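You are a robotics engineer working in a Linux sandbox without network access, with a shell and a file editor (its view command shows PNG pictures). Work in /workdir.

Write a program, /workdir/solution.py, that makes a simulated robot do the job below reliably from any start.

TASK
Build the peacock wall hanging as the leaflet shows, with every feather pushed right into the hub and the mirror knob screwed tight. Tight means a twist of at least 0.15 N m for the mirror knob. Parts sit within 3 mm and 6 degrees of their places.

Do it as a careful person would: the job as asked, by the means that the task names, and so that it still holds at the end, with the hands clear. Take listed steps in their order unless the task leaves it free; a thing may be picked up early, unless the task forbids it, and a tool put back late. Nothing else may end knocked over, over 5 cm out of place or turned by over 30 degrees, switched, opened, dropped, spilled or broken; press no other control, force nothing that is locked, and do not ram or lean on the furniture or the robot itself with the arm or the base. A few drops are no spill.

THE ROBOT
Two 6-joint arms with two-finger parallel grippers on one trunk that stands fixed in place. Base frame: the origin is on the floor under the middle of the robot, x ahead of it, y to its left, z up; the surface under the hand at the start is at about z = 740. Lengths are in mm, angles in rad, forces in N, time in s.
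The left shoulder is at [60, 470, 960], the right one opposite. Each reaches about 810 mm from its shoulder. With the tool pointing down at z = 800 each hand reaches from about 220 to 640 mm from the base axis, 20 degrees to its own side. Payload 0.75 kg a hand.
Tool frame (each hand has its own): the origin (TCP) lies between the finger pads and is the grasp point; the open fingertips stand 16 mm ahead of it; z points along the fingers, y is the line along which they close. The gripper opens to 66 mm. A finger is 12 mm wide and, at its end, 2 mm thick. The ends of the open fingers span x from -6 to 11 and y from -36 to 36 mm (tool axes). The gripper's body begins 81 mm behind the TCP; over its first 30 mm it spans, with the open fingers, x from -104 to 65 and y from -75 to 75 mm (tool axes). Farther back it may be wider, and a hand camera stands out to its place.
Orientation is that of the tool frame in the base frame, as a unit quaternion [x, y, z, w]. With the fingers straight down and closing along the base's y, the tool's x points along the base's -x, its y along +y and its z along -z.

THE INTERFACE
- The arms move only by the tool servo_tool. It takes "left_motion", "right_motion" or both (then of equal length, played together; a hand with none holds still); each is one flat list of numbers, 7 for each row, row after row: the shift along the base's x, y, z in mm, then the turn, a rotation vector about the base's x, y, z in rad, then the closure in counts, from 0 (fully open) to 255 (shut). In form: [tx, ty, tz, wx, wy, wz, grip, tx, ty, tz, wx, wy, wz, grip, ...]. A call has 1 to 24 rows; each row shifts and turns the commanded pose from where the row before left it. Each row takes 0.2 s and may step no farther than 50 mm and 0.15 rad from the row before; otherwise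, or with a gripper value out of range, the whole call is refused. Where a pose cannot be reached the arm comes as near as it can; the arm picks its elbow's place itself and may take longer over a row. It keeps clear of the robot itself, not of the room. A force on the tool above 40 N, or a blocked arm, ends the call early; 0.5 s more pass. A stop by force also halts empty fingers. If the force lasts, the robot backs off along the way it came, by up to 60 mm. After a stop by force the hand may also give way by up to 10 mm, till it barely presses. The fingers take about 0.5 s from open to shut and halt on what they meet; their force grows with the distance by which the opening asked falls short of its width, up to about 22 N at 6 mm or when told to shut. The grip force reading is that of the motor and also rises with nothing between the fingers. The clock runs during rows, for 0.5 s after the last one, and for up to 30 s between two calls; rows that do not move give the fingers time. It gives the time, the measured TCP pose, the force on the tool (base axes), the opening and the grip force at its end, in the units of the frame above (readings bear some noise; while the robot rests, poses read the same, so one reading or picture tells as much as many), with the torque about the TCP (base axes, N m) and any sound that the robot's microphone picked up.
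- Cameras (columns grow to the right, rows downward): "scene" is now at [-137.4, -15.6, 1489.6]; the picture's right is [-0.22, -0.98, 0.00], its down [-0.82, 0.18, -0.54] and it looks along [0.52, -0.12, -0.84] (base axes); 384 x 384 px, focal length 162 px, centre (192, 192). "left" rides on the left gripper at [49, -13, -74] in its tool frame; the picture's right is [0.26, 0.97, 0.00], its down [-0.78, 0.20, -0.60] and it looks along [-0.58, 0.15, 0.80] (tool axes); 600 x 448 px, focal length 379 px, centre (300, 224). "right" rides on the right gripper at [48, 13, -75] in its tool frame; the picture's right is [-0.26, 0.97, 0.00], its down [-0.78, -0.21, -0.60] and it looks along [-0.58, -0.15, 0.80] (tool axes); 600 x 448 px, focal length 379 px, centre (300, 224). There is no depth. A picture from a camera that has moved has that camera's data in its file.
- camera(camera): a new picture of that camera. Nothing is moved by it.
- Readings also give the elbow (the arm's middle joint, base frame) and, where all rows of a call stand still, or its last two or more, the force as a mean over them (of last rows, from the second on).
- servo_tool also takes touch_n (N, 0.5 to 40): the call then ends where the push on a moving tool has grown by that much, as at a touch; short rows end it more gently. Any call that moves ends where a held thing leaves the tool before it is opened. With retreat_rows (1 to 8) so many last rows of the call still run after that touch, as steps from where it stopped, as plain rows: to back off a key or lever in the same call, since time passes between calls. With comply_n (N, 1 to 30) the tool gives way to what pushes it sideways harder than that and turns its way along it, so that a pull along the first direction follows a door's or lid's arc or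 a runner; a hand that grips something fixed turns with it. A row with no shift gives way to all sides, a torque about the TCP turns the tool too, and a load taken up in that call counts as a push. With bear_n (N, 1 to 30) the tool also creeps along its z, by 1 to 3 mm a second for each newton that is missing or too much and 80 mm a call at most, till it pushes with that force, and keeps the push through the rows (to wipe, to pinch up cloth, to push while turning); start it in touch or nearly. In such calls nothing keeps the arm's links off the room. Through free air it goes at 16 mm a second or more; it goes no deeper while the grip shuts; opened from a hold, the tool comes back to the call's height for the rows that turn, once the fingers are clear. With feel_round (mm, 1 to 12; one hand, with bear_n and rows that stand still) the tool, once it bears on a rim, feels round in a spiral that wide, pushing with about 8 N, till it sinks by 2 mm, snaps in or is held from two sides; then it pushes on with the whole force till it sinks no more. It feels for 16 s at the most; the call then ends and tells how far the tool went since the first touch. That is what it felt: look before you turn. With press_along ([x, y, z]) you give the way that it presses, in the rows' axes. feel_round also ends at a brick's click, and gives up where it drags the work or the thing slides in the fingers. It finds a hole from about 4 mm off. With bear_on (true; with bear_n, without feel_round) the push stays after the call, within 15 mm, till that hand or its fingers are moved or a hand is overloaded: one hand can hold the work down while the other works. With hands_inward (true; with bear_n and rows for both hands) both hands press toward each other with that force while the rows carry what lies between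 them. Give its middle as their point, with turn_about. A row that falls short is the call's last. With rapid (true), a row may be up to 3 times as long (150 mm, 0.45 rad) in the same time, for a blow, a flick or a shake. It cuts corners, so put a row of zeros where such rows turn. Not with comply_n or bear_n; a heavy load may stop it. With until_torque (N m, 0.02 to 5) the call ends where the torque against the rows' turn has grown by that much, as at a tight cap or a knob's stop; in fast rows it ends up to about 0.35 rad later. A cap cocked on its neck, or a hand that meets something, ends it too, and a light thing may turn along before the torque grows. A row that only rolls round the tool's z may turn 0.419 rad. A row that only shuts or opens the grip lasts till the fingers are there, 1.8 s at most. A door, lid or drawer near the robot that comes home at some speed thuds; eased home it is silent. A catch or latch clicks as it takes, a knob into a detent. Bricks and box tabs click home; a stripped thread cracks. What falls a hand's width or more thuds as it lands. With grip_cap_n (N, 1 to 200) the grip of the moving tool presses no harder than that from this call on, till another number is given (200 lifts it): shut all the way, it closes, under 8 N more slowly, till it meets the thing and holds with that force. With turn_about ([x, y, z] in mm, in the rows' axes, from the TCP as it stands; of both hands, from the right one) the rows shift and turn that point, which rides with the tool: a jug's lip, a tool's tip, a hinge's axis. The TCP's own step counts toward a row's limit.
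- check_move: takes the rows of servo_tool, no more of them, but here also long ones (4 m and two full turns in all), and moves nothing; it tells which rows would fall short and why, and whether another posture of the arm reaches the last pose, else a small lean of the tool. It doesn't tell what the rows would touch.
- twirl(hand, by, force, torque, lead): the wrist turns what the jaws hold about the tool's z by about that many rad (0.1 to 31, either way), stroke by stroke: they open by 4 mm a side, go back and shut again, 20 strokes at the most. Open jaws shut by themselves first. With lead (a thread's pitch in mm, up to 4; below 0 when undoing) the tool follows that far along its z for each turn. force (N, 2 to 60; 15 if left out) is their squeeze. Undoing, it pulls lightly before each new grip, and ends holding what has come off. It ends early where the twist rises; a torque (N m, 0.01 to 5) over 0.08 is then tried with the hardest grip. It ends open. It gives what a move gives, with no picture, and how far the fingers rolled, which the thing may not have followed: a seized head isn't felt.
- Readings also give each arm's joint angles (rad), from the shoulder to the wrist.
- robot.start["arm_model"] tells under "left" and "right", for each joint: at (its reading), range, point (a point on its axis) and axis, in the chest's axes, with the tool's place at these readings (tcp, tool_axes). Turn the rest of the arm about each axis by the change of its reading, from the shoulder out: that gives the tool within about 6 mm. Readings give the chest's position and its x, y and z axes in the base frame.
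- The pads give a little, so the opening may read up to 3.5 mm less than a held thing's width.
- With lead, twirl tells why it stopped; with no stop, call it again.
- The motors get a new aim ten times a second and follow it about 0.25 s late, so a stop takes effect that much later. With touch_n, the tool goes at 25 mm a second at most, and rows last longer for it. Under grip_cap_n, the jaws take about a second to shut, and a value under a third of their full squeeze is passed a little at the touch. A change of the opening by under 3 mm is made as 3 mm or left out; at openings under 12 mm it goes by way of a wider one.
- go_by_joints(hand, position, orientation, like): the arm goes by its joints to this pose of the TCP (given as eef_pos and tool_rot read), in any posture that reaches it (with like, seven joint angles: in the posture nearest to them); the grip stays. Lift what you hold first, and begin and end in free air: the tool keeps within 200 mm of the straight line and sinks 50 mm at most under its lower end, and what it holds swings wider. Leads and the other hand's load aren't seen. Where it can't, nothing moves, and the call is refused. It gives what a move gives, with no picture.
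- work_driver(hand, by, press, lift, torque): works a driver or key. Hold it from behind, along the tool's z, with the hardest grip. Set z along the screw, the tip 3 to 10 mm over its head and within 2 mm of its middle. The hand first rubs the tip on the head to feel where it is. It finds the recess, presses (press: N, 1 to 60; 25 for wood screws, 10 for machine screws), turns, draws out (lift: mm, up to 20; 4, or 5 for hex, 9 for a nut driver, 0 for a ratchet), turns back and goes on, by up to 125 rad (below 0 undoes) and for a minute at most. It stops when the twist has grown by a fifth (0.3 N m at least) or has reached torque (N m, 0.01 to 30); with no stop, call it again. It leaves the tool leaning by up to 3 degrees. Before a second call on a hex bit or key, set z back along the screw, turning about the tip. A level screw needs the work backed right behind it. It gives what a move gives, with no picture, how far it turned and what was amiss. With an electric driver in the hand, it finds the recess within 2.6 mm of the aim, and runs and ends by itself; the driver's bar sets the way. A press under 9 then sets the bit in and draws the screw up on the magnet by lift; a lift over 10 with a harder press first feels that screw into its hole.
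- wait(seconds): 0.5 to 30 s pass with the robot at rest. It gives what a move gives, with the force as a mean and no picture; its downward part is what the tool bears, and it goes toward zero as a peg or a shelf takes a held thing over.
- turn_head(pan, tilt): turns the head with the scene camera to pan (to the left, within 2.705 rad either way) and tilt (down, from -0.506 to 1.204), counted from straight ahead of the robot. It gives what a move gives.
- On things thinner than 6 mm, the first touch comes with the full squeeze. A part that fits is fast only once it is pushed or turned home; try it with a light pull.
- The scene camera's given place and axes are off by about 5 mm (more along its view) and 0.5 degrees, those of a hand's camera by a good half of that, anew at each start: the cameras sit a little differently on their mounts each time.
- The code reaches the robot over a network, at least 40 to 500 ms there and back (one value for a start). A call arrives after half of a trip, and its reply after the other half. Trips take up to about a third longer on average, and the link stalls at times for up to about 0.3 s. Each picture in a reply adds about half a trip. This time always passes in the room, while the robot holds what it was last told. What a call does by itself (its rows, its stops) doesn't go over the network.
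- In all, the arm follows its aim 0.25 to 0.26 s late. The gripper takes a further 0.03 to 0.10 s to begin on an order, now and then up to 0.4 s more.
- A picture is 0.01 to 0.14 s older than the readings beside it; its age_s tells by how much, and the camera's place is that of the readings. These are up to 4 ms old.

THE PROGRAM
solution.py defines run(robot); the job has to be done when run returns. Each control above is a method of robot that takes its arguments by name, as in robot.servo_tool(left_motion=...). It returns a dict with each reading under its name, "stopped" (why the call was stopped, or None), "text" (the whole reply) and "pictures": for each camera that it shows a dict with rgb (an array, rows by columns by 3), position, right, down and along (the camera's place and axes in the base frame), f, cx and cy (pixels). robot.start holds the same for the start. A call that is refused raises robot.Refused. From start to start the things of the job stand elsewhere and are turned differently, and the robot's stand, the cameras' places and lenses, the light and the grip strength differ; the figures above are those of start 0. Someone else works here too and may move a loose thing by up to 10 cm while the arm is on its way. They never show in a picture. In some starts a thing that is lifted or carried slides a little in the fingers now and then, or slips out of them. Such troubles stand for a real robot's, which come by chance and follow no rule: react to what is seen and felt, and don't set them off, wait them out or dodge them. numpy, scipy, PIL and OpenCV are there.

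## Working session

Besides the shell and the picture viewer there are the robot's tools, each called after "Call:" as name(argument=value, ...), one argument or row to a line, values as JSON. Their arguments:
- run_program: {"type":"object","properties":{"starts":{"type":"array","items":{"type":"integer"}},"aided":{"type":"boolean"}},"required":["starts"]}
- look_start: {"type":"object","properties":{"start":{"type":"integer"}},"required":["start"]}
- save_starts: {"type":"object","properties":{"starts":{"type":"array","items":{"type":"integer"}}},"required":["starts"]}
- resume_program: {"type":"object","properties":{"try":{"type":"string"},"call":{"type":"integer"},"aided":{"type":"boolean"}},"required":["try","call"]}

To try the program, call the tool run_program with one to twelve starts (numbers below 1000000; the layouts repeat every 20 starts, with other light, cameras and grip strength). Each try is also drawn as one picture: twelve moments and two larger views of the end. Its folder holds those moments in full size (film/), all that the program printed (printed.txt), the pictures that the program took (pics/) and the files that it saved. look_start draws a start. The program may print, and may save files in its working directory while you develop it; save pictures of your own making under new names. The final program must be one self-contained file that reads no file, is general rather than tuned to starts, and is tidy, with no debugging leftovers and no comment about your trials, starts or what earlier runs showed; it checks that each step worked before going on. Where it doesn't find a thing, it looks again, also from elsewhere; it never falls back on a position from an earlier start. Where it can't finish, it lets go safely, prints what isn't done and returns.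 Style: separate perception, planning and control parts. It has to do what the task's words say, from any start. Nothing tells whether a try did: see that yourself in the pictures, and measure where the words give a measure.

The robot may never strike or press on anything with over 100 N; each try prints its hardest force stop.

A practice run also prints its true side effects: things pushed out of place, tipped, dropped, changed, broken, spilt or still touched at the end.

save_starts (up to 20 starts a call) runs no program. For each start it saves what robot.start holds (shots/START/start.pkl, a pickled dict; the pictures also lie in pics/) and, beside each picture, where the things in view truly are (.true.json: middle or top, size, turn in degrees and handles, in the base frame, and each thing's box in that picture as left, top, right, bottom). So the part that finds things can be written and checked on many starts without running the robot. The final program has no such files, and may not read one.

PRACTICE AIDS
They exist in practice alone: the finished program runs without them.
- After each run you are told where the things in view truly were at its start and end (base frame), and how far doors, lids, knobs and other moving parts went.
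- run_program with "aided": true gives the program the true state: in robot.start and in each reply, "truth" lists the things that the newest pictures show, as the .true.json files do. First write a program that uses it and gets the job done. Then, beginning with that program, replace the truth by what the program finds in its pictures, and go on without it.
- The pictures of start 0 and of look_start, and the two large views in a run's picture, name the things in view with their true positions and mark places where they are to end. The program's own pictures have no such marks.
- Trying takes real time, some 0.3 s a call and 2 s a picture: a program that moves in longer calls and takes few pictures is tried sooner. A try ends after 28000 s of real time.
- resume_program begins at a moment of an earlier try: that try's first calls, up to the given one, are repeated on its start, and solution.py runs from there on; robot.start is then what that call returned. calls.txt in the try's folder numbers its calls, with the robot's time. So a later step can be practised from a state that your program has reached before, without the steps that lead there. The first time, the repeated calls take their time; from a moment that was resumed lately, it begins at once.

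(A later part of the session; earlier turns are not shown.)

View /workdir/v/m.png

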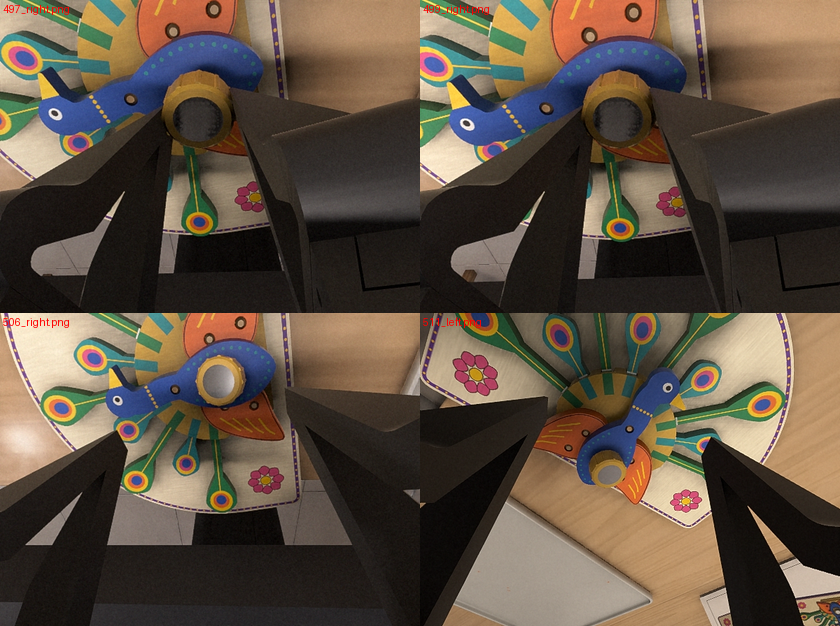

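```bash
cd /workdir && grep "check knob" runs/041_start65/log.txt | head -8; for r in runs/04[01]_*; do echo $r $(grep "check knob" $r/log.txt | awk '{printf "%d/%d ", $4,$5}' | cut -c1-110); done; sed -n '/^class Seat/,/^def feather_seats/p' src/20_models.py | tail -32
```

```text
 456/145     check knob 10 78 84
 460/146     check knob 11 84 84
 462/147     check knob 13 82 84
 464/148     check knob 22 84 84
runs/040_start41 64/79 68/83 68/84 62/80 63/80 60/79 63/81 60/80 63/81 61/81 68/84
runs/040_start42 63/77 67/81 66/81 62/82 61/81 61/81 61/79 59/80 60/79 61/79 62/80 60/79 65/79
runs/040_start44 64/78 66/82 66/82 60/79 64/80 61/80 63/80 60/81 58/78 63/79 68/83
runs/040_start46 68/71 69/83 67/82 45/81 54/80 51/80 46/80 54/80 48/80 54/81 51/80 68/83
runs/040_start47 58/76 66/84 66/84 63/81 61/80 63/80 60/80 63/81 61/80 62/80 61/80 63/81 57/84
runs/040_start48 71/76 68/84 68/83 69/84 50/80 54/80 56/80 53/80 51/80 59/80 57/80 46/68 69/84
runs/040_start49 55/74 70/83 69/83 70/83 58/80 55/81 53/81 58/81 59/80 55/80 54/80 65/83
runs/040_start50 66/74 69/84 69/84 57/81 55/82 54/82 55/80 52/82 57/82 55/81 67/84 58/80 67/84 57/80 68/84 52/81 68/83 53/79
runs/040_start52
runs/040_start53 64/78 67/84 67/84 62/80 62/81 64/81 62/81 64/81 62/81 65/81 61/81 67/84
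runs/040_start56 65/75 67/83 68/83 67/83 49/80 55/80 52/80 54/80 55/80 57/81 58/83 49/82 51/79 67/82
runs/040_start59 62/76 66/82 66/82 59/80 62/81 63/81 59/80 58/81 60/80 61/81 67/81
runs/041_start50 66/72 69/84 69/84 55/81 57/80 53/80 54/80 60/80 57/80 55/80 60/80 51/80 56/80 59/81 69/84
runs/041_start52 62/80 68/84 67/83 62/81 60/80 62/81 63/80 62/80 66/81 63/80 65/81 70/84 69/84
runs/041_start60 55/79 66/82 66/81 51/83 52/82 56/82 57/82 54/80 55/82 56/80 57/81 55/80 56/80 67/81
runs/041_start63 64/81 64/80 65/80 46/81 48/81 49/80 51/80 51/81 51/80 53/80 54/80 49/80 67/81
runs/041_start65 10/78 11/84 13/82 22/84
runs/041_start66 60/76 66/83 67/83 55/81 58/80 58/81 61/81 59/81 61/81 62/81 59/81 60/80 59/80 62/81 69/84
runs/041_start67 63/77 67/84 66/84 67/84 62/81 62/79 62/79 59/79 61/79 61/79 64/80 64/80 63/80 61/84
runs/041_start71 62/77 67/81 69/83 68/82 61/80 61/80 63/81 59/81 55/81 59/81 59/81 66/81 66/81
runs/041_start75 63/79 66/82 66/82 63/81 62/80 60/81 65/81 63/81 63/81 63/81 64/81 62/81 67/81 66/81
runs/041_start76 70/76 67/83 67/83 60/82 62/81 56/82 64/82 61/82 63/81 66/81 61/81 68/83
runs/041_start78 58/74 66/82 66/82 62/80 60/80 61/80 63/80 63/80 63/80 62/81 62/81 64/81 64/80 65/80
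runs/041_start79 56/79 66/81 67/81 67/81 60/81 60/80 57/82 62/80 62/80 60/80 62/80 60/80 56/80 70/81
        """The place that lies this far back on the way in, lifted and with the tip dipped."""
        return self.place @ pose(self.entry * distance + UP * height, rot_y(-dip))

    def miss(self, place):
        """How far a part is from home: back along the way in, beside it, and turned."""
        change = inverse(self.place) @ place
        point = np.zeros(3) if self.slides else self.shape.middle
        shift = apply(change, point) - point
        back = shift @ self.entry
        return back, norm(shift - back * self.entry), 0.0 if self.shape.round else norm(rotvec(change))

    def error(self, place):
        """How far a part is from its place in mm, a turn of 2 degrees counting as 1 mm."""
        back, _, turn = self.miss(place)
        middle = apply(place, self.shape.middle) - apply(self.place, self.shape.middle)
        way = self.place[:3, :3] @ self.entry
        return max(np.hypot(max(back + 0.5 * self.slides, 0), norm(middle - (middle @ way) * way)), turn / DEG / 2)

    def aside(self, place, gate):
        """The level miss, in the board's axes, of the stem's tip or of the holes."""
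        point = np.r_[self.pins[gate], 0] if self.pins else np.zeros(3)
        shift = (apply(place, point) - apply(self.place, point)) * (1, 1, 0)
        way = self.place[:3, :3] @ self.entry
        return shift - (shift @ way) * way

    def has_taken(self, place, gate=0):
        """Whether a part is past a gate."""
        back, beside, turn = self.miss(place)
        return -4 < back < self.gates[gate] - (1 if self.shape.round else 2) and beside < 4 and turn < 0.25


def feather_seats(name, slots):
```

```bash
cd /workdir && ls && cat build.sh && wc -l src/* && cat src/60_job.py
```

```text
build.sh
dev
exp
pics
resume.sh
runs
shots
solution.py
src
start0
v
#!/bin/bash
cd /workdir
if [ "$1" = final ]; then cat src/*.py | grep -v '# DBG$' > solution.py; else cat src/*.py exp/am.py $1 exp/dbg.py > solution.py; fi
python3 -m py_compile solution.py && rm -rf __pycache__
   190 src/10_geometry.py
   413 src/20_models.py
   728 src/30_perception.py
   587 src/40_planning.py
   511 src/50_control.py
   343 src/60_job.py
  2772 total
# ======================================================================================
# The job
# ======================================================================================

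class Job:
    SETBACKS = 4
    TOLERANCE = 2.0
    SIDES = (0.0, 1.3, -1.3)

    def __init__(self, robot):
        self.robot = robot
        arms = [Arm(robot, side) for side in ("left", "right")]
        self.vision = Vision(robot, arms)
        self.bench = Bench(self.vision)
        self.planner = Planner(self.bench, arms)
        self.hands = {arm: Hand(arm, self.bench, self.planner) for arm in arms}
        self.active, self.tight = None, False
        self.drags, self.setbacks, self.searches = 8, 0, 0
        self.refits, self.fumbles, self.unfound = Counter(), Counter(), Counter()

    def use(self, arm):
        """The hand of an arm, with the other one out of its way."""
        self.other(self.hands[arm]).park()
        self.active = self.hands[arm]
        return self.active

    def other(self, hand):
        return next(other for other in self.hands.values() if other is not hand)

    def look_at(self, point, height, turn=0.0, arms=None, slantwise=False):
        """A picture of a point on the table, or None if no hand can get one."""
        for arm in arms or self.planner.nearest_arms(point):
            tool = self.planner.viewpoint(arm, point, height, turn, slantwise)
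            if tool is not None:
                return self.use(arm).look_from(tool)
        return None

    def overview(self):
        """A picture of the whole table, with the hands out of the way."""
        for hand in self.hands.values():
            hand.park()
        return Picture(self.robot.camera(camera="scene")["pictures"]["scene"])

    def survey(self):
        for arm, hand in self.hands.items():
            hand.rise()
            self.vision.shoot(arm)
            hand.park()
        for pan, tilt in ((0, 0.91), (0, 0.75), (0.25, 1.0), (-0.25, 1.0)):
            self.robot.turn_head(pan=pan, tilt=tilt)
            if self.bench.survey(self.overview()):
                return
        raise Setback("the board, the trays and the leaflet do not all show")

    def find_board(self, arm=None, turn=0.0):
        """A picture of the board, whose place is then known."""
        board = self.bench.board
        for height, more in ((150, 0), (230, 0), (230, 1), (300, -1)):
            picture = self.look_at(board.place[:3, 3], height, turn + more, arm and [arm])
            if picture and self.vision.follow(picture, board, roam=140):
                return picture
        raise Setback("the board does not show")

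    def calibrate(self, arm):
        """Views of the board from three sides tell how far the joints' readings are off."""
        for turn in self.SIDES:
            self.find_board(arm, turn)
            log("cal", arm.side, arm.offsets * 1e3, desc(self.bench.board.place))  # DBG

    def open_seats(self, seats=SEATS):
        return [seat for seat in seats if seat not in self.bench.filled]

    def missing(self):
        """How many parts of each shape the open seats need beyond those that are known."""
        return Counter(seat.shape for seat in self.open_seats()) - Counter(part.shape for part in self.bench.loose)

    def scan(self, point, height=210, turn=0.0):
        picture = self.look_at(point, height, turn)
        if picture:
            self.bench.observe(picture, point, 190)
        return picture

    def examine(self, shape, point):
        """Looks at a point slantwise from three sides, for a part that may lie any way up."""
        bench, part = self.bench, None
        for _ in range(3):
            pictures = (self.look_at(point, 95, turn + 0.3 * np.sin(self.searches), slantwise=True)
                        for turn in (0.0, 2.0, -2.0))
            views = [bench.clues(picture, shape) for picture in pictures if picture]
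            part = bench.make_out(views, shape, point) if views else None
            if part is None or norm((part.middle - point)[:2]) < 30:
                break
            point = part.middle
        if part:
            bench.loose.append(part if self.fumbles[shape] > 1 else bench.settled(part))

    def search(self):
        """Looks for the missing parts where they were last, and from there outward over the table."""
        bench = self.bench
        self.searches += 1
        if any(self.fumbles[shape] > 1 for shape in self.missing()):
            bench.resurvey(self.overview())
        tracked = [shape for shape in self.missing() if shape in bench.last_seen and self.fumbles[shape] % 4 < 3]
        for shape in tracked:
            self.examine(shape, bench.last_seen[shape])
        for height, turn in ((210, 0.0), (170, 1.2 * (-1) ** self.searches)):
            points = [np.array(point) for point in product((300, 490, 680), range(-600, 601, 200), [TABLE_Z])]
            while points and self.missing():
                shape = next(iter(self.missing()))
                hint = np.mean([part.middle for part in bench.parts(shape)] or [bench.board.middle], 0)
                points.sort(key=lambda point: norm((point - bench.last_seen.get(shape, hint))[:2]))
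                point = points.pop(0)
                picture = self.scan(point, height, turn)
                if picture and shape in self.missing() and (turn or shape in tracked):
                    spots, area = bench.traces([bench.clues(picture, shape)], point, 130, (10,))
                    log("    traces", shape.name, round(area), spots[:1].round())  # DBG
                    if area > 90:
                        self.examine(shape, np.median(spots, 0))
        self.unfound = self.missing()

    def review(self, seat, picture):
        """Tells whether a picture shows a seat's part; if that is not home, it counts as loose again."""
        bench = self.bench
        place = bench.check(picture, seat)
        if place is None:
            return False
        log("  review", SEATS.index(seat), seat.shape.name, desc(inverse(seat.place) @ place), "error %.1f" % seat.error(place))  # DBG
        allowed = min(self.TOLERANCE + 0.4 * self.refits[seat], 3.0)
        bench.mark(seat, seat.has_taken(place) if seat is KNOB_SEAT else seat.error(place) < allowed)
        if seat not in bench.filled:
            log("RETRY refit", seat.shape.name)  # DBG
            self.refits[seat] += 1
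            bench.loose.append(bench.thing(seat.shape.name, bench.board.place @ place, (2, 2, 1, 0.05)))
        return True

    def inspect(self, seats, picture=None):
        """Looks at seats, from other sides if need be; one whose part does not show counts as open."""
        board, unseen, views = self.bench.board, list(seats), Counter()
        while unseen:
            board.stirred()
            if picture and self.vision.follow(picture, board, roam=100):
                unseen = [seat for seat in unseen if not self.review(seat, picture)]
            if unseen and views[unseen[0]] == len(self.SIDES):
                self.bench.mark(unseen.pop(0), False)
            if unseen:
                spot = apply(board.place @ unseen[0].place, unseen[0].shape.middle)
                picture = self.look_at((spot + board.place[:3, 3]) / 2, 140, self.SIDES[views[unseen[0]]])
                views[unseen[0]] += 1

    def confirm(self, seat):
        self.active.arm.grip(66)
        self.inspect([seat], self.vision.shoot(self.active.arm))

    def plan(self, seats):
        """The board is drawn into reach while it is bare, for feathers shake loose on the way."""
        bench, planner = self.bench, self.planner
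        for part in bench.loose:
            if part.tumbled and (move := planner.righting_move(part)):
                return move
        parts = [part for part in bench.loose if not part.tumbled and any(part.shape is seat.shape for seat in seats)]
        if not parts:
            return None
        move = planner.board_move(SEATS) if self.drags and not bench.filled else None
        self.drags = self.drags - 1 if move else 0
        return move or planner.next_move(parts, seats) or planner.board_move(seats, parts)

    def approach(self, move):
        """Looks at a thing from above; returns the move as it is best in the light of that, or None."""
        hand = self.use(move.arm)
        hand.arm.set_opening(66)
        hand.hover(move.tool)
        if move.thing.tumbled:
            return move
        picture, before = self.vision.shoot(hand.arm), move.tool
        if move.thing is self.bench.board:
            move.thing.stirred()
            seen = self.vision.follow(picture, move.thing, roam=140)
            return move if seen and norm((move.tool - before)[:3, 3]) < 10 else None
        self.bench.observe(picture, move.thing.middle, 130)
        if move.thing not in self.bench.loose or norm(step_between(before, move.tool) * (1, 1, 1, 99, 99, 99)) > 15:
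            return None
        if move.nudges:
            return move
        picks = [pick for pick in self.planner.picks(move.thing, [move.grasp]) if pick.arm is move.arm]
        if not picks or picks[0].cost > move.cost + 1:
            return None
        move.opening = picks[0].opening
        return move

    def carry_out(self, move):
        hand = self.active
        if move.nudges:
            return hand.nudge(move)
        hand.take(move)
        if move.thing is self.bench.board:
            hand.drag(move.place)
            hand.arm.grip(66)
            if not self.vision.follow(self.vision.shoot(hand.arm), move.thing, roam=60):
                self.find_board()
            log("  dragged", desc(move.thing.place))  # DBG
        elif move.seat is None:
            hand.put_down(move.place)
        else:
            hand.mount(move.seat)
            self.confirm(move.seat)

    def advance(self, seats):
        """Makes one move toward filling the seats, once every part is accounted for."""
        if self.missing() - self.unfound:
            self.search()
        self.unfound &= self.missing()
        move = self.plan(seats)
        if move is None:
            self.look_again(seats)
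            seats = self.open_seats(seats)
            move = self.plan(seats)
        if seats:
            self.attempt(move)

    def look_again(self, seats):
        """With no move in sight, doubts where the board and the parts for the seats are."""
        self.find_board()
        for part in self.bench.loose:
            if seat := self.bench.seat_of(part):
                self.bench.forget(part)
                self.inspect([seat])
            elif part.tumbled or any(part.shape is seat.shape for seat in seats):
                self.distrust(part)
        self.search()

    def distrust(self, part):
        """The part will be looked for anew."""
        self.fumbles[part.shape] += 1
        self.bench.forget(part)

    def attempt(self, move):
        if move is None:
            raise Setback("nothing in reach would help")
        log("MOVE", move.arm.side, move.thing.shape.name, desc(move.thing.place), gd(move.grasp), "cost %.1f" % move.cost, "seat %d" % SEATS.index(move.seat) if move.seat else desc(move.place), "TUMBLED" * move.thing.tumbled)  # DBG
        try:
            if self.approach(move):
                self.carry_out(move)
                self.fumbles[move.thing.shape] = 0
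            else:
                self.planner.failures[move.thing, move.arm, move.grasp] += 0.3
                self.fumbles[move.thing.shape] += move.thing not in self.bench.loose
                log("RETRY approach")  # DBG
        except Setback as setback:
            print("Setback:", setback)
            self.planner.failures[move.thing, move.arm, move.grasp] += 1.5
            self.take_stock(move)

    def take_stock(self, move):
        """After a move has failed, empties the hand and finds out what has become of the thing."""
        at_seat, left_lying = self.active.engaged, move.thing in self.bench.loose
        self.active.recover()
        if at_seat:
            self.confirm(move.seat)
        elif left_lying:
            self.planner.misses += [apply(move.tool, FINGERTIP)] * move.thing.tumbled
            self.distrust(move.thing)

    def fill(self, step):
        """Carries out one step of the leaflet, and puts right what shifts meanwhile."""
        seats = [seat for seat in SEATS if seat in step or seat.slides and SEATS.index(seat) < SEATS.index(step[0])]
        for _ in range(14 + 5 * len(step)):
            if not self.open_seats(seats):
                self.inspect(seats)
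            if not self.open_seats(seats):
                return
            self.advance(next(filter(None, map(self.open_seats, LEAFLET_STEPS.values()))))
        raise Setback("a step of the leaflet does not come to an end")

    def tighten(self):
        """One hand holds the board down while the other one screws the knob tight."""
        self.fill([KNOB_SEAT])
        while (plan := self.planner.knob_plan(self.bench.board.place)) is None:
            self.attempt(self.planner.board_move([KNOB_SEAT]))
        turner = self.hands[plan[0]]
        self.use(self.other(turner).arm).bear_on(plan[1], Hand.HOLDING_FORCE)
        self.active = turner
        self.tight = turner.screw()
        turner.rise(turner.arm.tool[2, 3] + 50)
        self.other(turner).park()
        if not self.tight:
            raise Setback("the knob does not get tight")

    def persist(self, action, *arguments):
        """Carries out an action, and begins it again after a setback."""
        while True:
            try:
                return action(*arguments)
            except Exception as setback:
                if not isinstance(setback, Setback): log("PRINT CRASH", _trace())  # DBG
                self.setbacks += 1
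                if self.setbacks > self.SETBACKS:
                    raise Setback(setback) from setback
                print("Setback:", setback)
                self.empty_hands()

    def empty_hands(self):
        for hand in self.hands.values():
            hand.recover()

    def prepare(self):
        self.persist(self.survey)
        surveyed = self.bench.board.middle
        for arm in self.hands:
            self.persist(self.calibrate, arm)
        self.bench.realign((surveyed - self.bench.board.middle) * (1, 1, 0))
        for tray, x in product(self.bench.trays[::-1], (-75, 75)):
            self.persist(self.scan, apply(tray.place, (x, 0, 0)))
        self.persist(self.search)

    def build(self):
        for step in LEAFLET_STEPS.values():
            self.persist(self.fill, step)
        self.persist(self.tighten)
        self.persist(self.fill, [KNOB_SEAT])

    def withdraw(self):
        self.empty_hands()
        for hand in self.hands.values():
            try:
                hand.park()
            except Exception as setback:
                print("Setback:", setback)

    def report(self):
        undone = [title for title, seats in LEAFLET_STEPS.items() if self.open_seats(seats)]
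        undone += ["tightening the knob"] * (not self.tight)
        print(f"Not done: {', '.join(undone)}." if undone else "The peacock is built, and its knob is tight.")


def run(robot):
    job = Job(robot)
    try:
        job.prepare()
        job.build()
    except Setback as setback:
        print("Giving up:", setback)
    job.withdraw()
    job.report()
```

```bash
cd /workdir && cat src/30_perception.py
```

```text
# ======================================================================================
# Perception
# ======================================================================================

COLOUR_WEIGHTS = np.eye(3) - 0.85 / 3


class Picture:
    """One camera picture. Points are given in the camera's frame."""

    def __init__(self, data):
        self.rgb = np.asarray(data["rgb"], np.float32)
        self.f, self.centre = data["f"], np.array([data["cx"], data["cy"]])
        axes = nearest_rotation(np.array([data["right"], data["down"], data["along"]]).T)
        self.read_pose = pose(data["position"], axes)
        self.blocked = np.zeros(self.rgb.shape[:2], np.uint8)
        self.solids = []

    def project(self, points):
        return self.centre + self.f * points[..., :2] / np.maximum(points[..., 2:], 1.0)

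    def block(self, corners):
        """Marks what lies behind a convex thing near the camera."""
        hull = cv2.convexHull(np.round(self.project(corners)).astype(np.int32))
        cv2.fillConvexPoly(self.blocked, hull, 1)
        cv2.polylines(self.blocked, [hull], True, 1, 13)

    def shows(self, points, solids=()):
        """Which points are in the picture and hidden by nothing that is known."""
        pixels, size = self.project(points), np.array(self.blocked.shape[::-1])
        seen = (points[:, 2] > 15) & np.all((pixels > 4) & (pixels < size - 4), 1)
        seen[seen] = self.blocked[tuple(pixels[seen].astype(int).T[::-1])] == 0
        for prism, frame in [*self.solids, *solids]:
            back = inverse(frame)
            eye, rays = back[:3, 3], points[seen] @ back[:3, :3].T
            levels = np.linspace(prism.bottom, prism.top, 2 + int((prism.top - prism.bottom) / 5))
            shares = (levels[:, None] - eye[2]) / np.where(np.abs(rays[:, 2]) < 1e-6, 1e-6, rays[:, 2])
            before = (1 - shares) * np.linalg.norm(rays, axis=1)
            near = prism.distance(eye + shares[..., None] * rays) < np.minimum(0.1 * before - 0.4, 1.2)
            seen[seen] = ~np.any(near & (shares > 0) & (before > 1), 0)
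        return seen

    def seek_edges(self, pixels, normals, contrast, width, reach):
        """Looks along normals for steps or lines of given colours: their offsets and strengths."""
        half, rows = 12, np.arange(len(pixels))
        offsets = np.arange(-int(2 * reach) - half, int(2 * reach) + half + 1) * 0.5
        profile = 0
        for aside in (-0.8, 0, 0.8):
            at = pixels[:, None] - 0.5 + offsets[:, None] * normals[:, None] + aside * normals[:, None, ::-1] * (-1, 1)
            at = at.astype(np.float32)
            profile = profile + cv2.remap(self.rgb, at[..., 0], at[..., 1], cv2.INTER_LINEAR,
                                          borderMode=cv2.BORDER_REPLICATE) / 3
        taps = np.arange(-half, half + 1) * 0.5
        sigma = np.clip(width / 2, 1.1, 2.2)[:, None]
        bell = np.exp(-0.5 * (taps / sigma) ** 2)
        kernel = np.where(width[:, None] > 0, 1 - (taps / sigma) ** 2, taps) * bell
        kernel -= bell * kernel.sum(1, keepdims=True) / bell.sum(1, keepdims=True)
        kernel /= np.maximum(kernel, 0).sum(1, keepdims=True)
        windows = np.lib.stride_tricks.sliding_window_view
        plain, ratio = (np.einsum("ntck,nk->ntc", windows(values, len(taps), 1), kernel)
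                        for values in (profile, np.log(profile + 12)))
        weights = contrast @ COLOUR_WEIGHTS
        power = (weights * contrast).sum(1, keepdims=True)
        strength = np.einsum("ntc,nc->nt", ratio, weights / power)
        likeness = strength * np.sqrt(power / (((ratio @ COLOUR_WEIGHTS) * ratio).sum(2) + 1e-9))
        offsets = offsets[half:-half]
        merit = np.minimum(strength, 1) * np.clip(likeness, 0, 1) ** 2 * np.exp(-0.6 * (offsets / reach) ** 2)
        merit[:, [0, -1]] = 0
        merit[:, 1:-1] *= (strength[:, 1:-1] >= strength[:, :-2]) & (strength[:, 1:-1] > strength[:, 2:])
        peak = merit.argmax(1)
        merit = merit[rows, peak]
        level = windows(profile, 9, 1)[rows, peak + half - 4].mean(-1) + 12
        slope = np.einsum("ntc,nc->nt", plain, weights / level)
        for _ in range(4):
            peak = np.clip(peak, 1, len(offsets) - 2)
            a, b, c = slope[rows, peak - 1], slope[rows, peak], slope[rows, peak + 1]
            fine = offsets[peak] + 0.5 * np.clip(0.5 * (a - c) / np.minimum(a - 2 * b + c, -1e-9), -1, 1)
            peak = peak + (c > b) - ((a > b) & (c <= b))
        return fine, merit


def visible_edges(picture, shape, frame):
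    """The shape's edge samples that should show; of a wall that faces the camera, its foot."""
    edges = shape.edges.copy()
    outward = np.cross(edges["tangent"], UP)
    facing = ((inverse(frame)[:3, 3] - edges["point"]) * outward).sum(1) > 0
    edges["point"][facing, 2] -= edges["wall"][facing]
    edges = edges[np.isfinite(edges["point"][:, 2])]
    return edges[picture.shows(apply(frame, edges["point"]), [(prism, frame @ at) for prism, at in shape.solids])]


class Fit:
    """Moves a shape from a guessed pose in the camera until its edges lie on the picture's.

    doubt tells how far the guess may be off: shifts along and turns about the shape's axes.
    """
    PIXEL_NOISE = 1.5

    def __init__(self, picture, shape, guess, doubt, reaches=(12, 8, 5, 3, 2.5)):
        self.shape, self.guess, self.prior = shape, guess, np.diag(np.array(doubt, float) ** -2)
        self.twist, self.information = np.zeros(6), np.zeros((6, 6))
        self.expected = self.matched = 0
        for reach in reaches:
            self.refine(picture, reach)
        self.frame = self.twisted(self.twist)
        self.share = self.matched / max(self.expected, 1)

    def convinces(self, share=0.5):
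        return self.share > share and self.matched >= 25

    def twisted(self, twist):
        return self.guess @ pose(twist[:3]) @ turning_about(self.shape.middle, rot(twist[3:]))

    def twist_to(self, frame):
        change = inverse(self.guess) @ frame
        return np.r_[apply(change, self.shape.middle) - self.shape.middle, rotvec(change)]

    def refine(self, picture, reach):
        frame = self.twisted(self.twist)
        edges = visible_edges(picture, self.shape, frame)
        self.expected, self.matched = len(edges), 0
        if len(edges) < 8:
            return
        points = edges["point"]
        pixels, ahead, aside = (picture.project(apply(frame, points + 0.1 * way))
                                for way in (0, edges["tangent"], np.cross(edges["tangent"], UP)))
        normals = (ahead - pixels)[:, ::-1] * (-1, 1)
        normals /= np.linalg.norm(normals, axis=1, keepdims=True) + 1e-12
        width = np.abs(((aside - pixels) * normals).sum(1)) * 10 * edges["width"]
        offsets, merit = picture.seek_edges(pixels, normals, edges["contrast"], width, reach)
        found = merit > 0.2
        points, normals, targets = points[found], normals[found], (pixels + offsets[:, None] * normals)[found]

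        def misses(twist):
            return ((picture.project(apply(self.twisted(twist), points)) - targets) * normals).sum(1)

        miss, slopes = misses(self.twist), derivative(misses, self.twist)
        for scale in reach * np.array([0.5, 0.35, 0.25, 0.2, 0.17, 0.17]):
            weighted = slopes.T / (1 + (miss / scale) ** 2) / self.PIXEL_NOISE ** 2
            self.information = weighted @ slopes
            self.twist -= np.linalg.solve(self.information + self.prior, weighted @ miss + self.prior @ self.twist)
            miss = misses(self.twist)
        self.matched = int((np.abs(miss) < 1.0).sum())


def tint(rgb):
    """Two channels of colour that do not depend on brightness."""
    logs = np.log(np.asarray(rgb, np.float32) + 12)
    return np.moveaxis(logs @ np.float32([[0.71, 0.41], [-0.71, 0.41], [0, -0.82]]), -1, 0)


@cache
def template(shape, cell):
    """The shape from above, round its middle, and how much each cell counts."""
    radius = int((np.linalg.norm(shape.outline - shape.middle[:2], axis=1).max() + 8) / cell)
    size = 2 * radius + 1
    rgb = np.full((4 * size, 4 * size, 3), COLOURS[shape.ground], np.uint8)
    inside = np.zeros(rgb.shape[:2], np.uint8)
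    for colour, outline in shape.patches:
        corners = np.round(((outline - shape.middle)[:, :2] * 4 / cell + 2 * size - 0.5) * 16).astype(np.int32)
        cv2.fillPoly(rgb, [corners], COLOURS[colour], shift=4)
        cv2.fillPoly(inside, [corners], 1, shift=4)
    weight = np.float32(cv2.distanceTransform(1 - inside, cv2.DIST_L2, 5) < 4 * 7 / cell)
    rgb, weight = (cv2.resize(image, (size, size), interpolation=cv2.INTER_AREA)
                   for image in (cv2.GaussianBlur(rgb, (0, 0), 5 / cell), weight))
    return np.dstack([weight, *(weight * tint(rgb)), weight * (tint(rgb) ** 2).sum(0)])


class TopView:
    """A square piece of a picture, redrawn as if seen from above at one height."""

    def __init__(self, picture, camera, centre, half_size, cell):
        self.cell, self.corner = cell, np.array(centre[:2]) - half_size
        ticks = np.arange(int(2 * half_size / cell)) * cell
        grid = np.stack(np.meshgrid(ticks + self.corner[0], ticks + self.corner[1]), -1)
        points = apply(inverse(camera), np.c_[grid.reshape(-1, 2), np.full(len(ticks) ** 2, centre[2])])
        valid = np.float32(picture.shows(points).reshape(grid.shape[:2]))
        at = np.float32(picture.project(points) - 0.5).reshape(grid.shape)
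        blur = 0.4 * cell * picture.f / abs(camera[2, 3] - centre[2])
        self.rgb = cv2.remap(cv2.GaussianBlur(picture.rgb, (0, 0), blur), at[..., 0], at[..., 1], cv2.INTER_LINEAR)
        colours = tint(self.rgb)
        self.layers = np.array([valid, *(valid * colours), valid * (colours ** 2).sum(0)])

    def search(self, shape, count, step=8 * DEG):
        """The best places of a shape as (score, x, y, yaw) of its middle; the score is at most 1."""
        stack = template(shape, self.cell)
        size, radius = len(self.layers[0]), len(stack) // 2
        padded = (fft.next_fast_len(size + radius, True),) * 2
        seen = fft.rfft2(self.layers, padded)
        yaws = np.arange(0, step if shape.round else 2 * np.pi, step)
        scores = []
        for yaw in yaws:
            turn = cv2.getRotationMatrix2D((radius, radius), 180 - yaw / DEG, 1)
            wanted = fft.rfft2(np.moveaxis(cv2.warpAffine(stack, turn, stack.shape[:2]), -1, 0), padded)
            products = [*(seen[:3] * wanted[0]), *(seen[0] * wanted[1:3]), seen[3] * wanted[0] + seen[0] * wanted[3],
                        seen[1] * wanted[1] + seen[2] * wanted[2]]
            sums = fft.irfft2(np.array(products), padded)[:, radius:radius + size, radius:radius + size]
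            area = np.maximum(sums[0], 1)
            a, b, square, cross = sums[1:3] / area, sums[3:5] / area, sums[5] / area, sums[6] / area
            spread = square - (a * a + b * b).sum(0) + 0.3 * ((a - b) ** 2).sum(0) + 0.005
            scores.append(2 * (cross - (a * b).sum(0)) / spread * (area / stack[..., 0].sum()) ** 0.4)
        best, turn, places = np.max(scores, 0), np.argmax(scores, 0), []
        apart = int(max(18, 0.4 * np.ptp(shape.outline, axis=0).min()) / self.cell)
        for _ in range(count):
            row, column = np.unravel_index(best.argmax(), best.shape)
            x, y = self.corner + np.array([column, row]) * self.cell
            places.append((float(best[row, column]), x, y, yaws[turn[row, column]]))
            cv2.circle(best, (int(column), int(row)), apart, -1, -1)
        return places


class Clues:
    """For each colour of a part, how much more each pixel looks like it than like what is known to be there.

    The last map is that of the part's walls, which in the shade show less by their colour than by being dark.
    """
    SHRINK = 2

    def __init__(self, picture, camera, shape, grounds, known):
        """grounds and known list shapes with their poses; the first patch of a ground hides the table."""
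        self.picture, self.camera, self.shape = picture, camera, shape
        rgb = cv2.resize(picture.rgb, None, fx=1 / self.SHRINK, fy=1 / self.SHRINK, interpolation=cv2.INTER_AREA)
        seen, unlike, light = tint(rgb), {}, np.uint8(rgb.mean(2))
        for colour in COLOURS:
            wanted = tint(COLOURS[colour])
            depth = np.clip(np.tensordot(wanted, seen, 1) / (wanted @ wanted + 1e-6), 0.7, 1.3)
            unlike[colour] = np.linalg.norm(seen - depth * wanted[:, None, None], axis=0)
        usual = np.min([unlike[colour] for colour in ("wood", "cream", "grey")], 0)
        bare = np.ones(usual.shape, bool)
        for ground, place in grounds:
            colour, outline = ground.patches[0]
            inner = self.region(apply(place, outline), cv2.erode, 15)
            usual = np.where(inner, unlike[colour], usual)
            bare &= inner | ~self.region(apply(place, outline), cv2.dilate, 21)
        for other, place in known:
            for (colour, outline), below in product(other.patches, (0, 5, 10)):
                region = self.region(apply(place, outline) - UP * below, cv2.dilate, 7)
                np.minimum(usual, unlike[colour], out=usual, where=region)
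                bare &= ~region | (colour == "cream")
        gains = np.clip(np.minimum(usual, 0.5) - np.array(list(unlike.values())), -0.25, 0.25) * 4
        dark = np.clip((0.75 - (light + 4.0) / (cv2.medianBlur(light, 21) + 4.0)) / 0.3, 0, 1)
        plain = gains[list(COLOURS).index(shape.colour)]
        gains = np.r_[gains, [np.maximum(plain, np.minimum(plain + 1.6 * dark, np.where(bare, 1, 0))).clip(-0.6)]]
        gains[:, picture.blocked[::self.SHRINK, ::self.SHRINK] > 0] = 0
        self.gains = np.pad(np.float32(gains), ((0, 0), (1, 1), (1, 1)))

    def region(self, outline, reshape, by):
        """The pixels within an outline on the table."""
        mask = np.zeros(self.picture.blocked[::self.SHRINK, ::self.SHRINK].shape, np.uint8)
        points = apply(inverse(self.camera), outline)
        if points[:, 2].max() > 20:
            points[:, 2] = np.maximum(points[:, 2], 20)
            cv2.fillPoly(mask, [np.int32(self.picture.project(points) / self.SHRINK)], 1)
        return reshape(mask, np.ones((by, by), np.uint8)) > 0

    def gain(self, points, colours):
        """At points in the camera's frame, from -1 to 1, and 0 where nothing shows."""
        pixels = np.clip(self.picture.project(points) / self.SHRINK + 1, 0, np.array(self.gains.shape[:0:-1]) - 1)
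        return self.gains[(colours, *np.moveaxis(pixels.astype(int), -1, 0)[::-1])]

    def trace(self, points):
        """How much there is of the part's walls or back at points over the table."""
        points = apply(inverse(self.camera), points)
        return self.gain(points, -1).clip(0) + 0.4 * self.gain(points, list(COLOURS).index(self.shape.back)).clip(0)

    def support(self, places):
        """For each of many poses of the part, the area in square mm that it would explain."""
< truncated lines 268-479 >
...ors[:6]), errors[6:12])
        return tool @ self.mounts[picture.arm]

    def fit_lying(self, picture, shape, place, spread):
        """Fits a shape that lies flat within about spread of a place."""
        slots, slopes = self.belief.slots[picture.arm], picture.arm.linkage.jacobian(picture.joints)[3:5]
        tilt = np.sqrt(np.trace(slopes @ self.belief.cover[np.ix_(slots, slots)] @ slopes.T)) + 0.005
        guess = inverse(self.camera(picture)) @ place
        reach = np.clip(spread * picture.f / max(apply(guess, shape.middle)[2], 50), 5, 24)
        return Fit(picture, shape, guess, (spread, spread, 5, tilt, tilt, 0.1), np.geomspace(reach, 2.5, 5))

    def find(self, picture, shapes, centre, half_size):
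        """Fits of shapes in a square round a point at the height of their tops."""
        camera, large = self.camera(picture), shapes[0].name == "board"
        view = TopView(picture, camera, np.add(centre, UP * 10 * large), half_size, 3.0 if large else 2.0)
        fits = []
        for shape in shapes:
            for score, x, y, yaw in view.search(shape, 3 if large else 6, (5 if large else 8) * DEG):
                if score > 0.25:
                    place = flat(x, y, centre[2], yaw) @ pose(-shape.middle)
                    fits.append(self.fit_lying(picture, shape, place, 9 if large else 5))
                    fits[-1].score = score
        return fits

    def learn(self, picture, thing, fit, calibrate=True):
        """Takes in where a thing was seen; if that is far from where it lay, it has been moved."""
        def predict(values):
            return inverse(self.camera(picture, values[4:] if calibrate else None)) @ flat(*values[:4])

        keys = (thing, picture.arm, "jitter") if calibrate else (thing,)
        if not self.belief.update(keys, predict, fit, gate=22):
            seen = self.camera(picture) @ fit.frame
            thing.put(flat(*seen[:2, 3], thing.place[2, 3], yaw_of(seen)), (30, 30, 1, 0.3))
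            self.belief.update(keys, predict, fit)
        for arm in self.arms:
            arm.offsets = self.belief[arm]

    def follow(self, picture, thing, roam=0):
        """Finds a thing where it is believed to be, or else up to roam from there."""
        def merit(fit):
            turn = wrap(yaw_of(self.camera(picture) @ fit.frame) - yaw_of(thing.place))
            return fit.share * fit.matched / (1 + 0.4 * abs(turn))

        fit = self.fit_lying(picture, thing.shape, thing.place, 4)
        if not fit.convinces(0.7):
            fit = max(fit, self.fit_lying(picture, thing.shape, thing.place, 10), key=merit)
        if roam and not fit.convinces(0.6):
            fit = max([fit, *self.find(picture, [thing.shape], thing.middle, roam + 60)], key=merit)
        place = self.camera(picture) @ fit.frame
        others = [self.fit_lying(picture, thing.shape, place @ turn, 4) for turn in thing.shape.look_alikes]
        if max([fit, *others], key=merit) is not fit: log("RETRY alias", fit.matched, max(o.matched for o in others))  # DBG
        fit = max([fit, *others], key=merit)
        log("    follow", thing.shape.name, fit.matched, fit.expected)  # DBG
        seen = fit.convinces(0.5 if fit.matched < 75 else 0.36)
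        if seen:
            self.learn(picture, thing, fit)
        return seen

    def in_hand(self, picture, shape, held):
        """The fit of a held part, whose pose in the tool frame was the one given."""
        guess = inverse(self.mounts[picture.arm]) @ held
        fits = []
        for shift in (0, -5, 5):
            fits.append(Fit(picture, shape, shifted(guess, guess[:3, :3] @ held[0, :3] * shift),
                            (3, 3, 3, 0.06, 0.06, 0.08), reaches=(20, 14, 9, 5, 3, 2.5)))
        return max(fits, key=lambda fit: fit.matched)


class Bench:
    """What is known of the things on the table."""

    def __init__(self, vision):
        self.vision, self.loose, self.filled, self.last_seen = vision, [], (), {}
        self.board = self.leaflet = self.front = self.tint_of_wood = None
        self.trays, self.fixtures, self.scene_error = [], [], np.zeros(3)

    def thing(self, name, place, doubt=(30, 30, 2, 0.3)):
        return Thing(self.vision.belief, SHAPES[name]).put(place, doubt)

    def survey(self, picture):
        """Finds the board, the trays, the leaflet and the table's edge in a picture of the scene camera."""
        view = TableMap.overview(picture)
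        score, x, y, yaw = view.search(SHAPES["board"], 1, 5 * DEG)[0]
        self.tint_of_wood = TableMap.tint_round(view, (x, y))
        table = TableMap(view, self.tint_of_wood)
        trays = [table.find_box(*TRAY_HALF, (side * (table.y - y) > 150) & (table.x < 650)) for side in (1, -1)]
        leaflet = table.find_box(0, LEAFLET_HALF_WIDTH, (table.x > x + 60) & (table.x < 850) & (np.abs(table.y) < 300))
        log("survey", score, x, y, yaw / DEG, [(s, desc(t)) for s, t in trays + [leaflet]])  # DBG
        if min(score, leaflet[0], *(tray[0] for tray in trays)) < 0.5:
            return False
        self.board = self.thing("board", flat(x, y, TABLE_Z + BOARD_THICKNESS, yaw) @ pose(-SHAPES["board"].middle))
        self.trays = [self.thing("tray", place) for _, place in trays]
        self.leaflet = self.thing("leaflet", leaflet[1])
        self.fixtures = [self.leaflet, self.thing("stand", np.eye(4))]
        self.front = table.front(min(apply(tray.place, tray.shape.rim)[:, 0].min() for tray in self.trays))
        return True

    def realign(self, error):
        """Takes out the scene camera's error, as it shows in the board's place unless that has been moved."""
        if norm(error[:2] / (55, 25)) < 1:
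            self.scene_error, self.front = error, self.front - error[0]
            for thing in (*self.trays, self.leaflet):
                thing.put(shifted(thing.place, -error), (30, 30, 2, 0.3))

    def resurvey(self, picture):
        """Notes where a tray is now, if a picture of the scene camera shows that it has been moved."""
        table = TableMap(TableMap.overview(picture), self.tint_of_wood)
        for tray in self.trays:
            x, y, _ = tray.middle
            score, place = table.find_box(*TRAY_HALF, np.hypot(table.x - x, table.y - y) < 150, 90)
            place = shifted(place, -self.scene_error)
            log("resurvey", round(score, 2), desc(place), desc(tray.place))  # DBG
            if score > 0.5 and norm(step_between(tray.place, place) * (1, 1, 0, 0, 0, 200)) > 30:
                tray.put(place, (30, 30, 2, 0.3))

    def solids(self, without=()):
        """Every known solid with its pose."""
        things = [self.board, *self.trays, *self.fixtures, *self.loose]
        return [solid for thing in things if thing and thing not in without for solid in thing.solids(thing.place)]

    def ground(self, point):
        """The height of the surface that a part lies on at a point."""
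        if self.board.covers(point):
            return TABLE_Z + BOARD_THICKNESS
        return TABLE_Z + TRAY_FLOOR * any(tray.covers(point) for tray in self.trays)

    def mark(self, seat, filled):
        self.filled = tuple(other for other in SEATS if (filled if other is seat else other in self.filled))
        self.board.shape = board_with(self.filled)

    def seat_of(self, part):
        """The seat in which a loose part sticks, or None."""
        place = inverse(self.board.place) @ part.place
        return next((seat for seat in SEATS if seat.shape is part.shape and seat.has_taken(place)), None)

    def parts(self, shape):
        return [part for part in self.loose if part.shape is shape]

    def in_view(self, picture, thing):
        """How many of a thing's edge samples a picture should show."""
        return len(visible_edges(picture, thing.shape, inverse(self.vision.camera(picture)) @ thing.place))

    def observe(self, picture, centre, half_size):
        """Brings the loose parts in a square round a point up to date, and the trays."""
        vision = self.vision
        for tray in self.trays:
            self.refine_tray(picture, tray)
        wanted = list({seat.shape: None for seat in SEATS if seat not in self.filled})
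        fits = vision.find(picture, wanted, (*centre[:2], TABLE_Z + TRAY_FLOOR + PART_THICKNESS), half_size)
        camera, seen = vision.camera(picture), []
        taken = [(seat.shape, inverse(camera) @ self.board.place @ seat.place) for seat in self.filled]
        taken += [(part.shape, inverse(camera) @ part.place) for part in self.loose if part.tumbled]
        for fit in sorted(fits, key=lambda fit: -fit.score - fit.share):
            place = camera @ fit.frame
            log("      fit", fit.shape.name, round(fit.score, 2), fit.matched, fit.expected, desc(place))  # DBG
            if (fit.score + fit.share > 1.1 and fit.convinces()
                    and not any(fixture.covers(apply(place, fit.shape.middle)) for fixture in self.fixtures)
                    and not any(same_spot(picture, fit.shape, fit.frame, *other) for other in taken)):
                taken.append((fit.shape, fit.frame))
                seen.append(self.record(picture, fit, place))
        for part in self.loose:
            if (part not in seen and not part.tumbled and np.abs(part.middle - centre)[:2].max() < half_size
                    and self.in_view(picture, part) > 0.5 * len(part.shape.edges) and not vision.follow(picture, part)
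                    and vision.fit_lying(picture, part.shape, part.place, 4).share < 0.35):
                self.forget(part)
        log("    observe", [(p.shape.name, p.middle.round().tolist(), round(yaw_of(p.place) / DEG)) for p in seen])  # DBG

    def forget(self, part):
        self.loose = [other for other in self.loose if other is not part]
        self.last_seen[part.shape] = part.middle

    def record(self, picture, fit, place):
        middle = apply(place, fit.shape.middle)
        there = [part for part in self.loose if not part.tumbled and norm((part.middle - middle)[:2]) < 18]
        part = next((part for part in there if part.shape is fit.shape), None) or self.thing(fit.shape.name, place)
        part.put(flat(*place[:2, 3], self.ground(middle), yaw_of(place)), (10, 10, 1.5, 0.2))
        self.vision.learn(picture, part, fit)
        if part.shape.round:
            part.turn_to(yaw_of(self.board.place))
        self.loose = [other for other in self.loose if other not in there] + [part]
        return part

    def clues(self, picture, shape):
        """What a picture shows beyond the things that are known; seated feathers have some play."""
        grounds = [(thing.shape, thing.place) for thing in (*self.trays, self.board)]
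        known = [(thing.shape, thing.place) for thing in (self.board, *self.loose)]
        known += [(seat.shape, self.board.place @ seat.place @ flat(0, 0, 0, turn * DEG))
                  for seat, turn in product(self.filled, (-4, 4)) if seat.slides]
        return Clues(picture, self.vision.camera(picture), shape, grounds, known)

    def traces(self, views, centre, half_size, heights):
        """The spots round a point where views show most of a part's colour, and the area of that in square mm."""
        ticks = np.arange(-half_size, half_size + 1, 3.0)
        grid = np.stack(np.meshgrid(ticks + centre[0], ticks + centre[1], np.add(heights, TABLE_Z)), -1).reshape(-1, 3)
        x, y, _ = apply(inverse(self.leaflet.place), grid).T
        on_table = (grid[:, 0] > max(STAND_FRONT, self.front - 40)) & (np.abs(grid[:, 1]) < STAND_HALF_WIDTH - 60)
        grid = grid[on_table & ((x < -5) | (np.abs(y) > LEAFLET_HALF_WIDTH + x))]
        amounts = np.mean([view.trace(grid) for view in views], 0)
        best = np.argsort(-amounts)[:40 * len(heights)]
        return grid[best], 9 * amounts[best].sum() / len(heights)

    def make_out(self, views, shape, centre):
        """A part that lies near a point in any way, or None."""
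        spots, _ = self.traces(views, centre, 105, (5, 11, 17, 23, 30))
        if not len(spots):
            return None
        place, area = find_tumbled(views, shape, spots, TABLE_Z + (50 if any(map(self.board.covers, spots)) else 17))
        log("  EXAMINED", shape.name, "area %.0f" % area, "tilt %.0f" % (np.arccos(place[2, 2].clip(-1, 1)) / DEG), desc(place), np.ptp(apply(place, shape.rim)[:, 2]).round(), apply(place, shape.corners)[:, 2].min().round())  # DBG
        _FOUND.append((_CALLS[1], len(views), shape.name, centre, place, area))  # DBG
        return Tumbled(shape, place) if area > 100 else None

    def settled(self, part):
        """A tumbled part as one that lies flat, if it does."""
        place, rim, level = part.place, apply(part.place, part.shape.rim), self.ground(part.middle)
        if place[2, 2] < 0.99 or np.abs(rim[:, 2] - level).max() > 4.5 or np.ptp(rim[:, 2]) > 5:
            return part
        return self.thing(part.shape.name, flat(*place[:2, 3], level, yaw_of(place)), (4, 4, 1.5, 0.1))

    def refine_tray(self, picture, tray):
        """A short piece of the rim may only confirm a tray's place, for other edges look like it."""
        count = self.in_view(picture, tray)
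        if count > 25:
            guesses = [(0, 0, 5), (0, 0, 12), *product((0, -20, 20), (0, -20, 20), [20])][:11 if count > 110 else 1]
            fit = max((self.vision.fit_lying(picture, tray.shape, shifted(tray.place, (x, y, 0)), spread)
                       for x, y, spread in guesses), key=lambda fit: fit.matched)
            if fit.convinces(0.6):
                tray.stirred()
                self.vision.learn(picture, tray, fit, calibrate=False)
            log("    tray", fit.matched, fit.expected, desc(tray.place))  # DBG

    def hide_behind_board(self, picture, without=None):
        frame = inverse(self.vision.camera(picture)) @ self.board.place
        shape = board_with(tuple(seat for seat in self.filled if seat is not without))
        picture.solids = [(prism, frame @ at) for prism, at in shape.solids]
        return frame

    def check(self, picture, seat):
        """The pose of the part at a seat in the board's frame, or None if it does not show well there."""
        board = self.hide_behind_board(picture, seat)
        doubt = (4, 4, 0.15, 0.002, 0.002, 0.1) if seat.slides else (0.6, 0.6, 4, 0.03, 0.03, 0.03)
        fits = [Fit(picture, seat.shape, board @ seat.before(back), doubt) for back in (0, 5, 10, 15)]
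        fit, picture.solids = max(fits, key=lambda fit: fit.matched), []
        log("    check", seat.shape.name, fit.matched, fit.expected, len(seat.shape.edges))  # DBG
        return inverse(board) @ fit.frame if fit.convinces() and fit.matched > 0.3 * len(seat.shape.edges) else None


def same_spot(picture, shape, frame, other_shape, other_frame):
    """Whether two fitted shapes explain the same spot of a picture."""
    a, b = apply(frame, shape.middle), apply(other_frame, other_shape.middle)
    return norm(picture.project(a) - picture.project(b)) * a[2] / picture.f < 22
```

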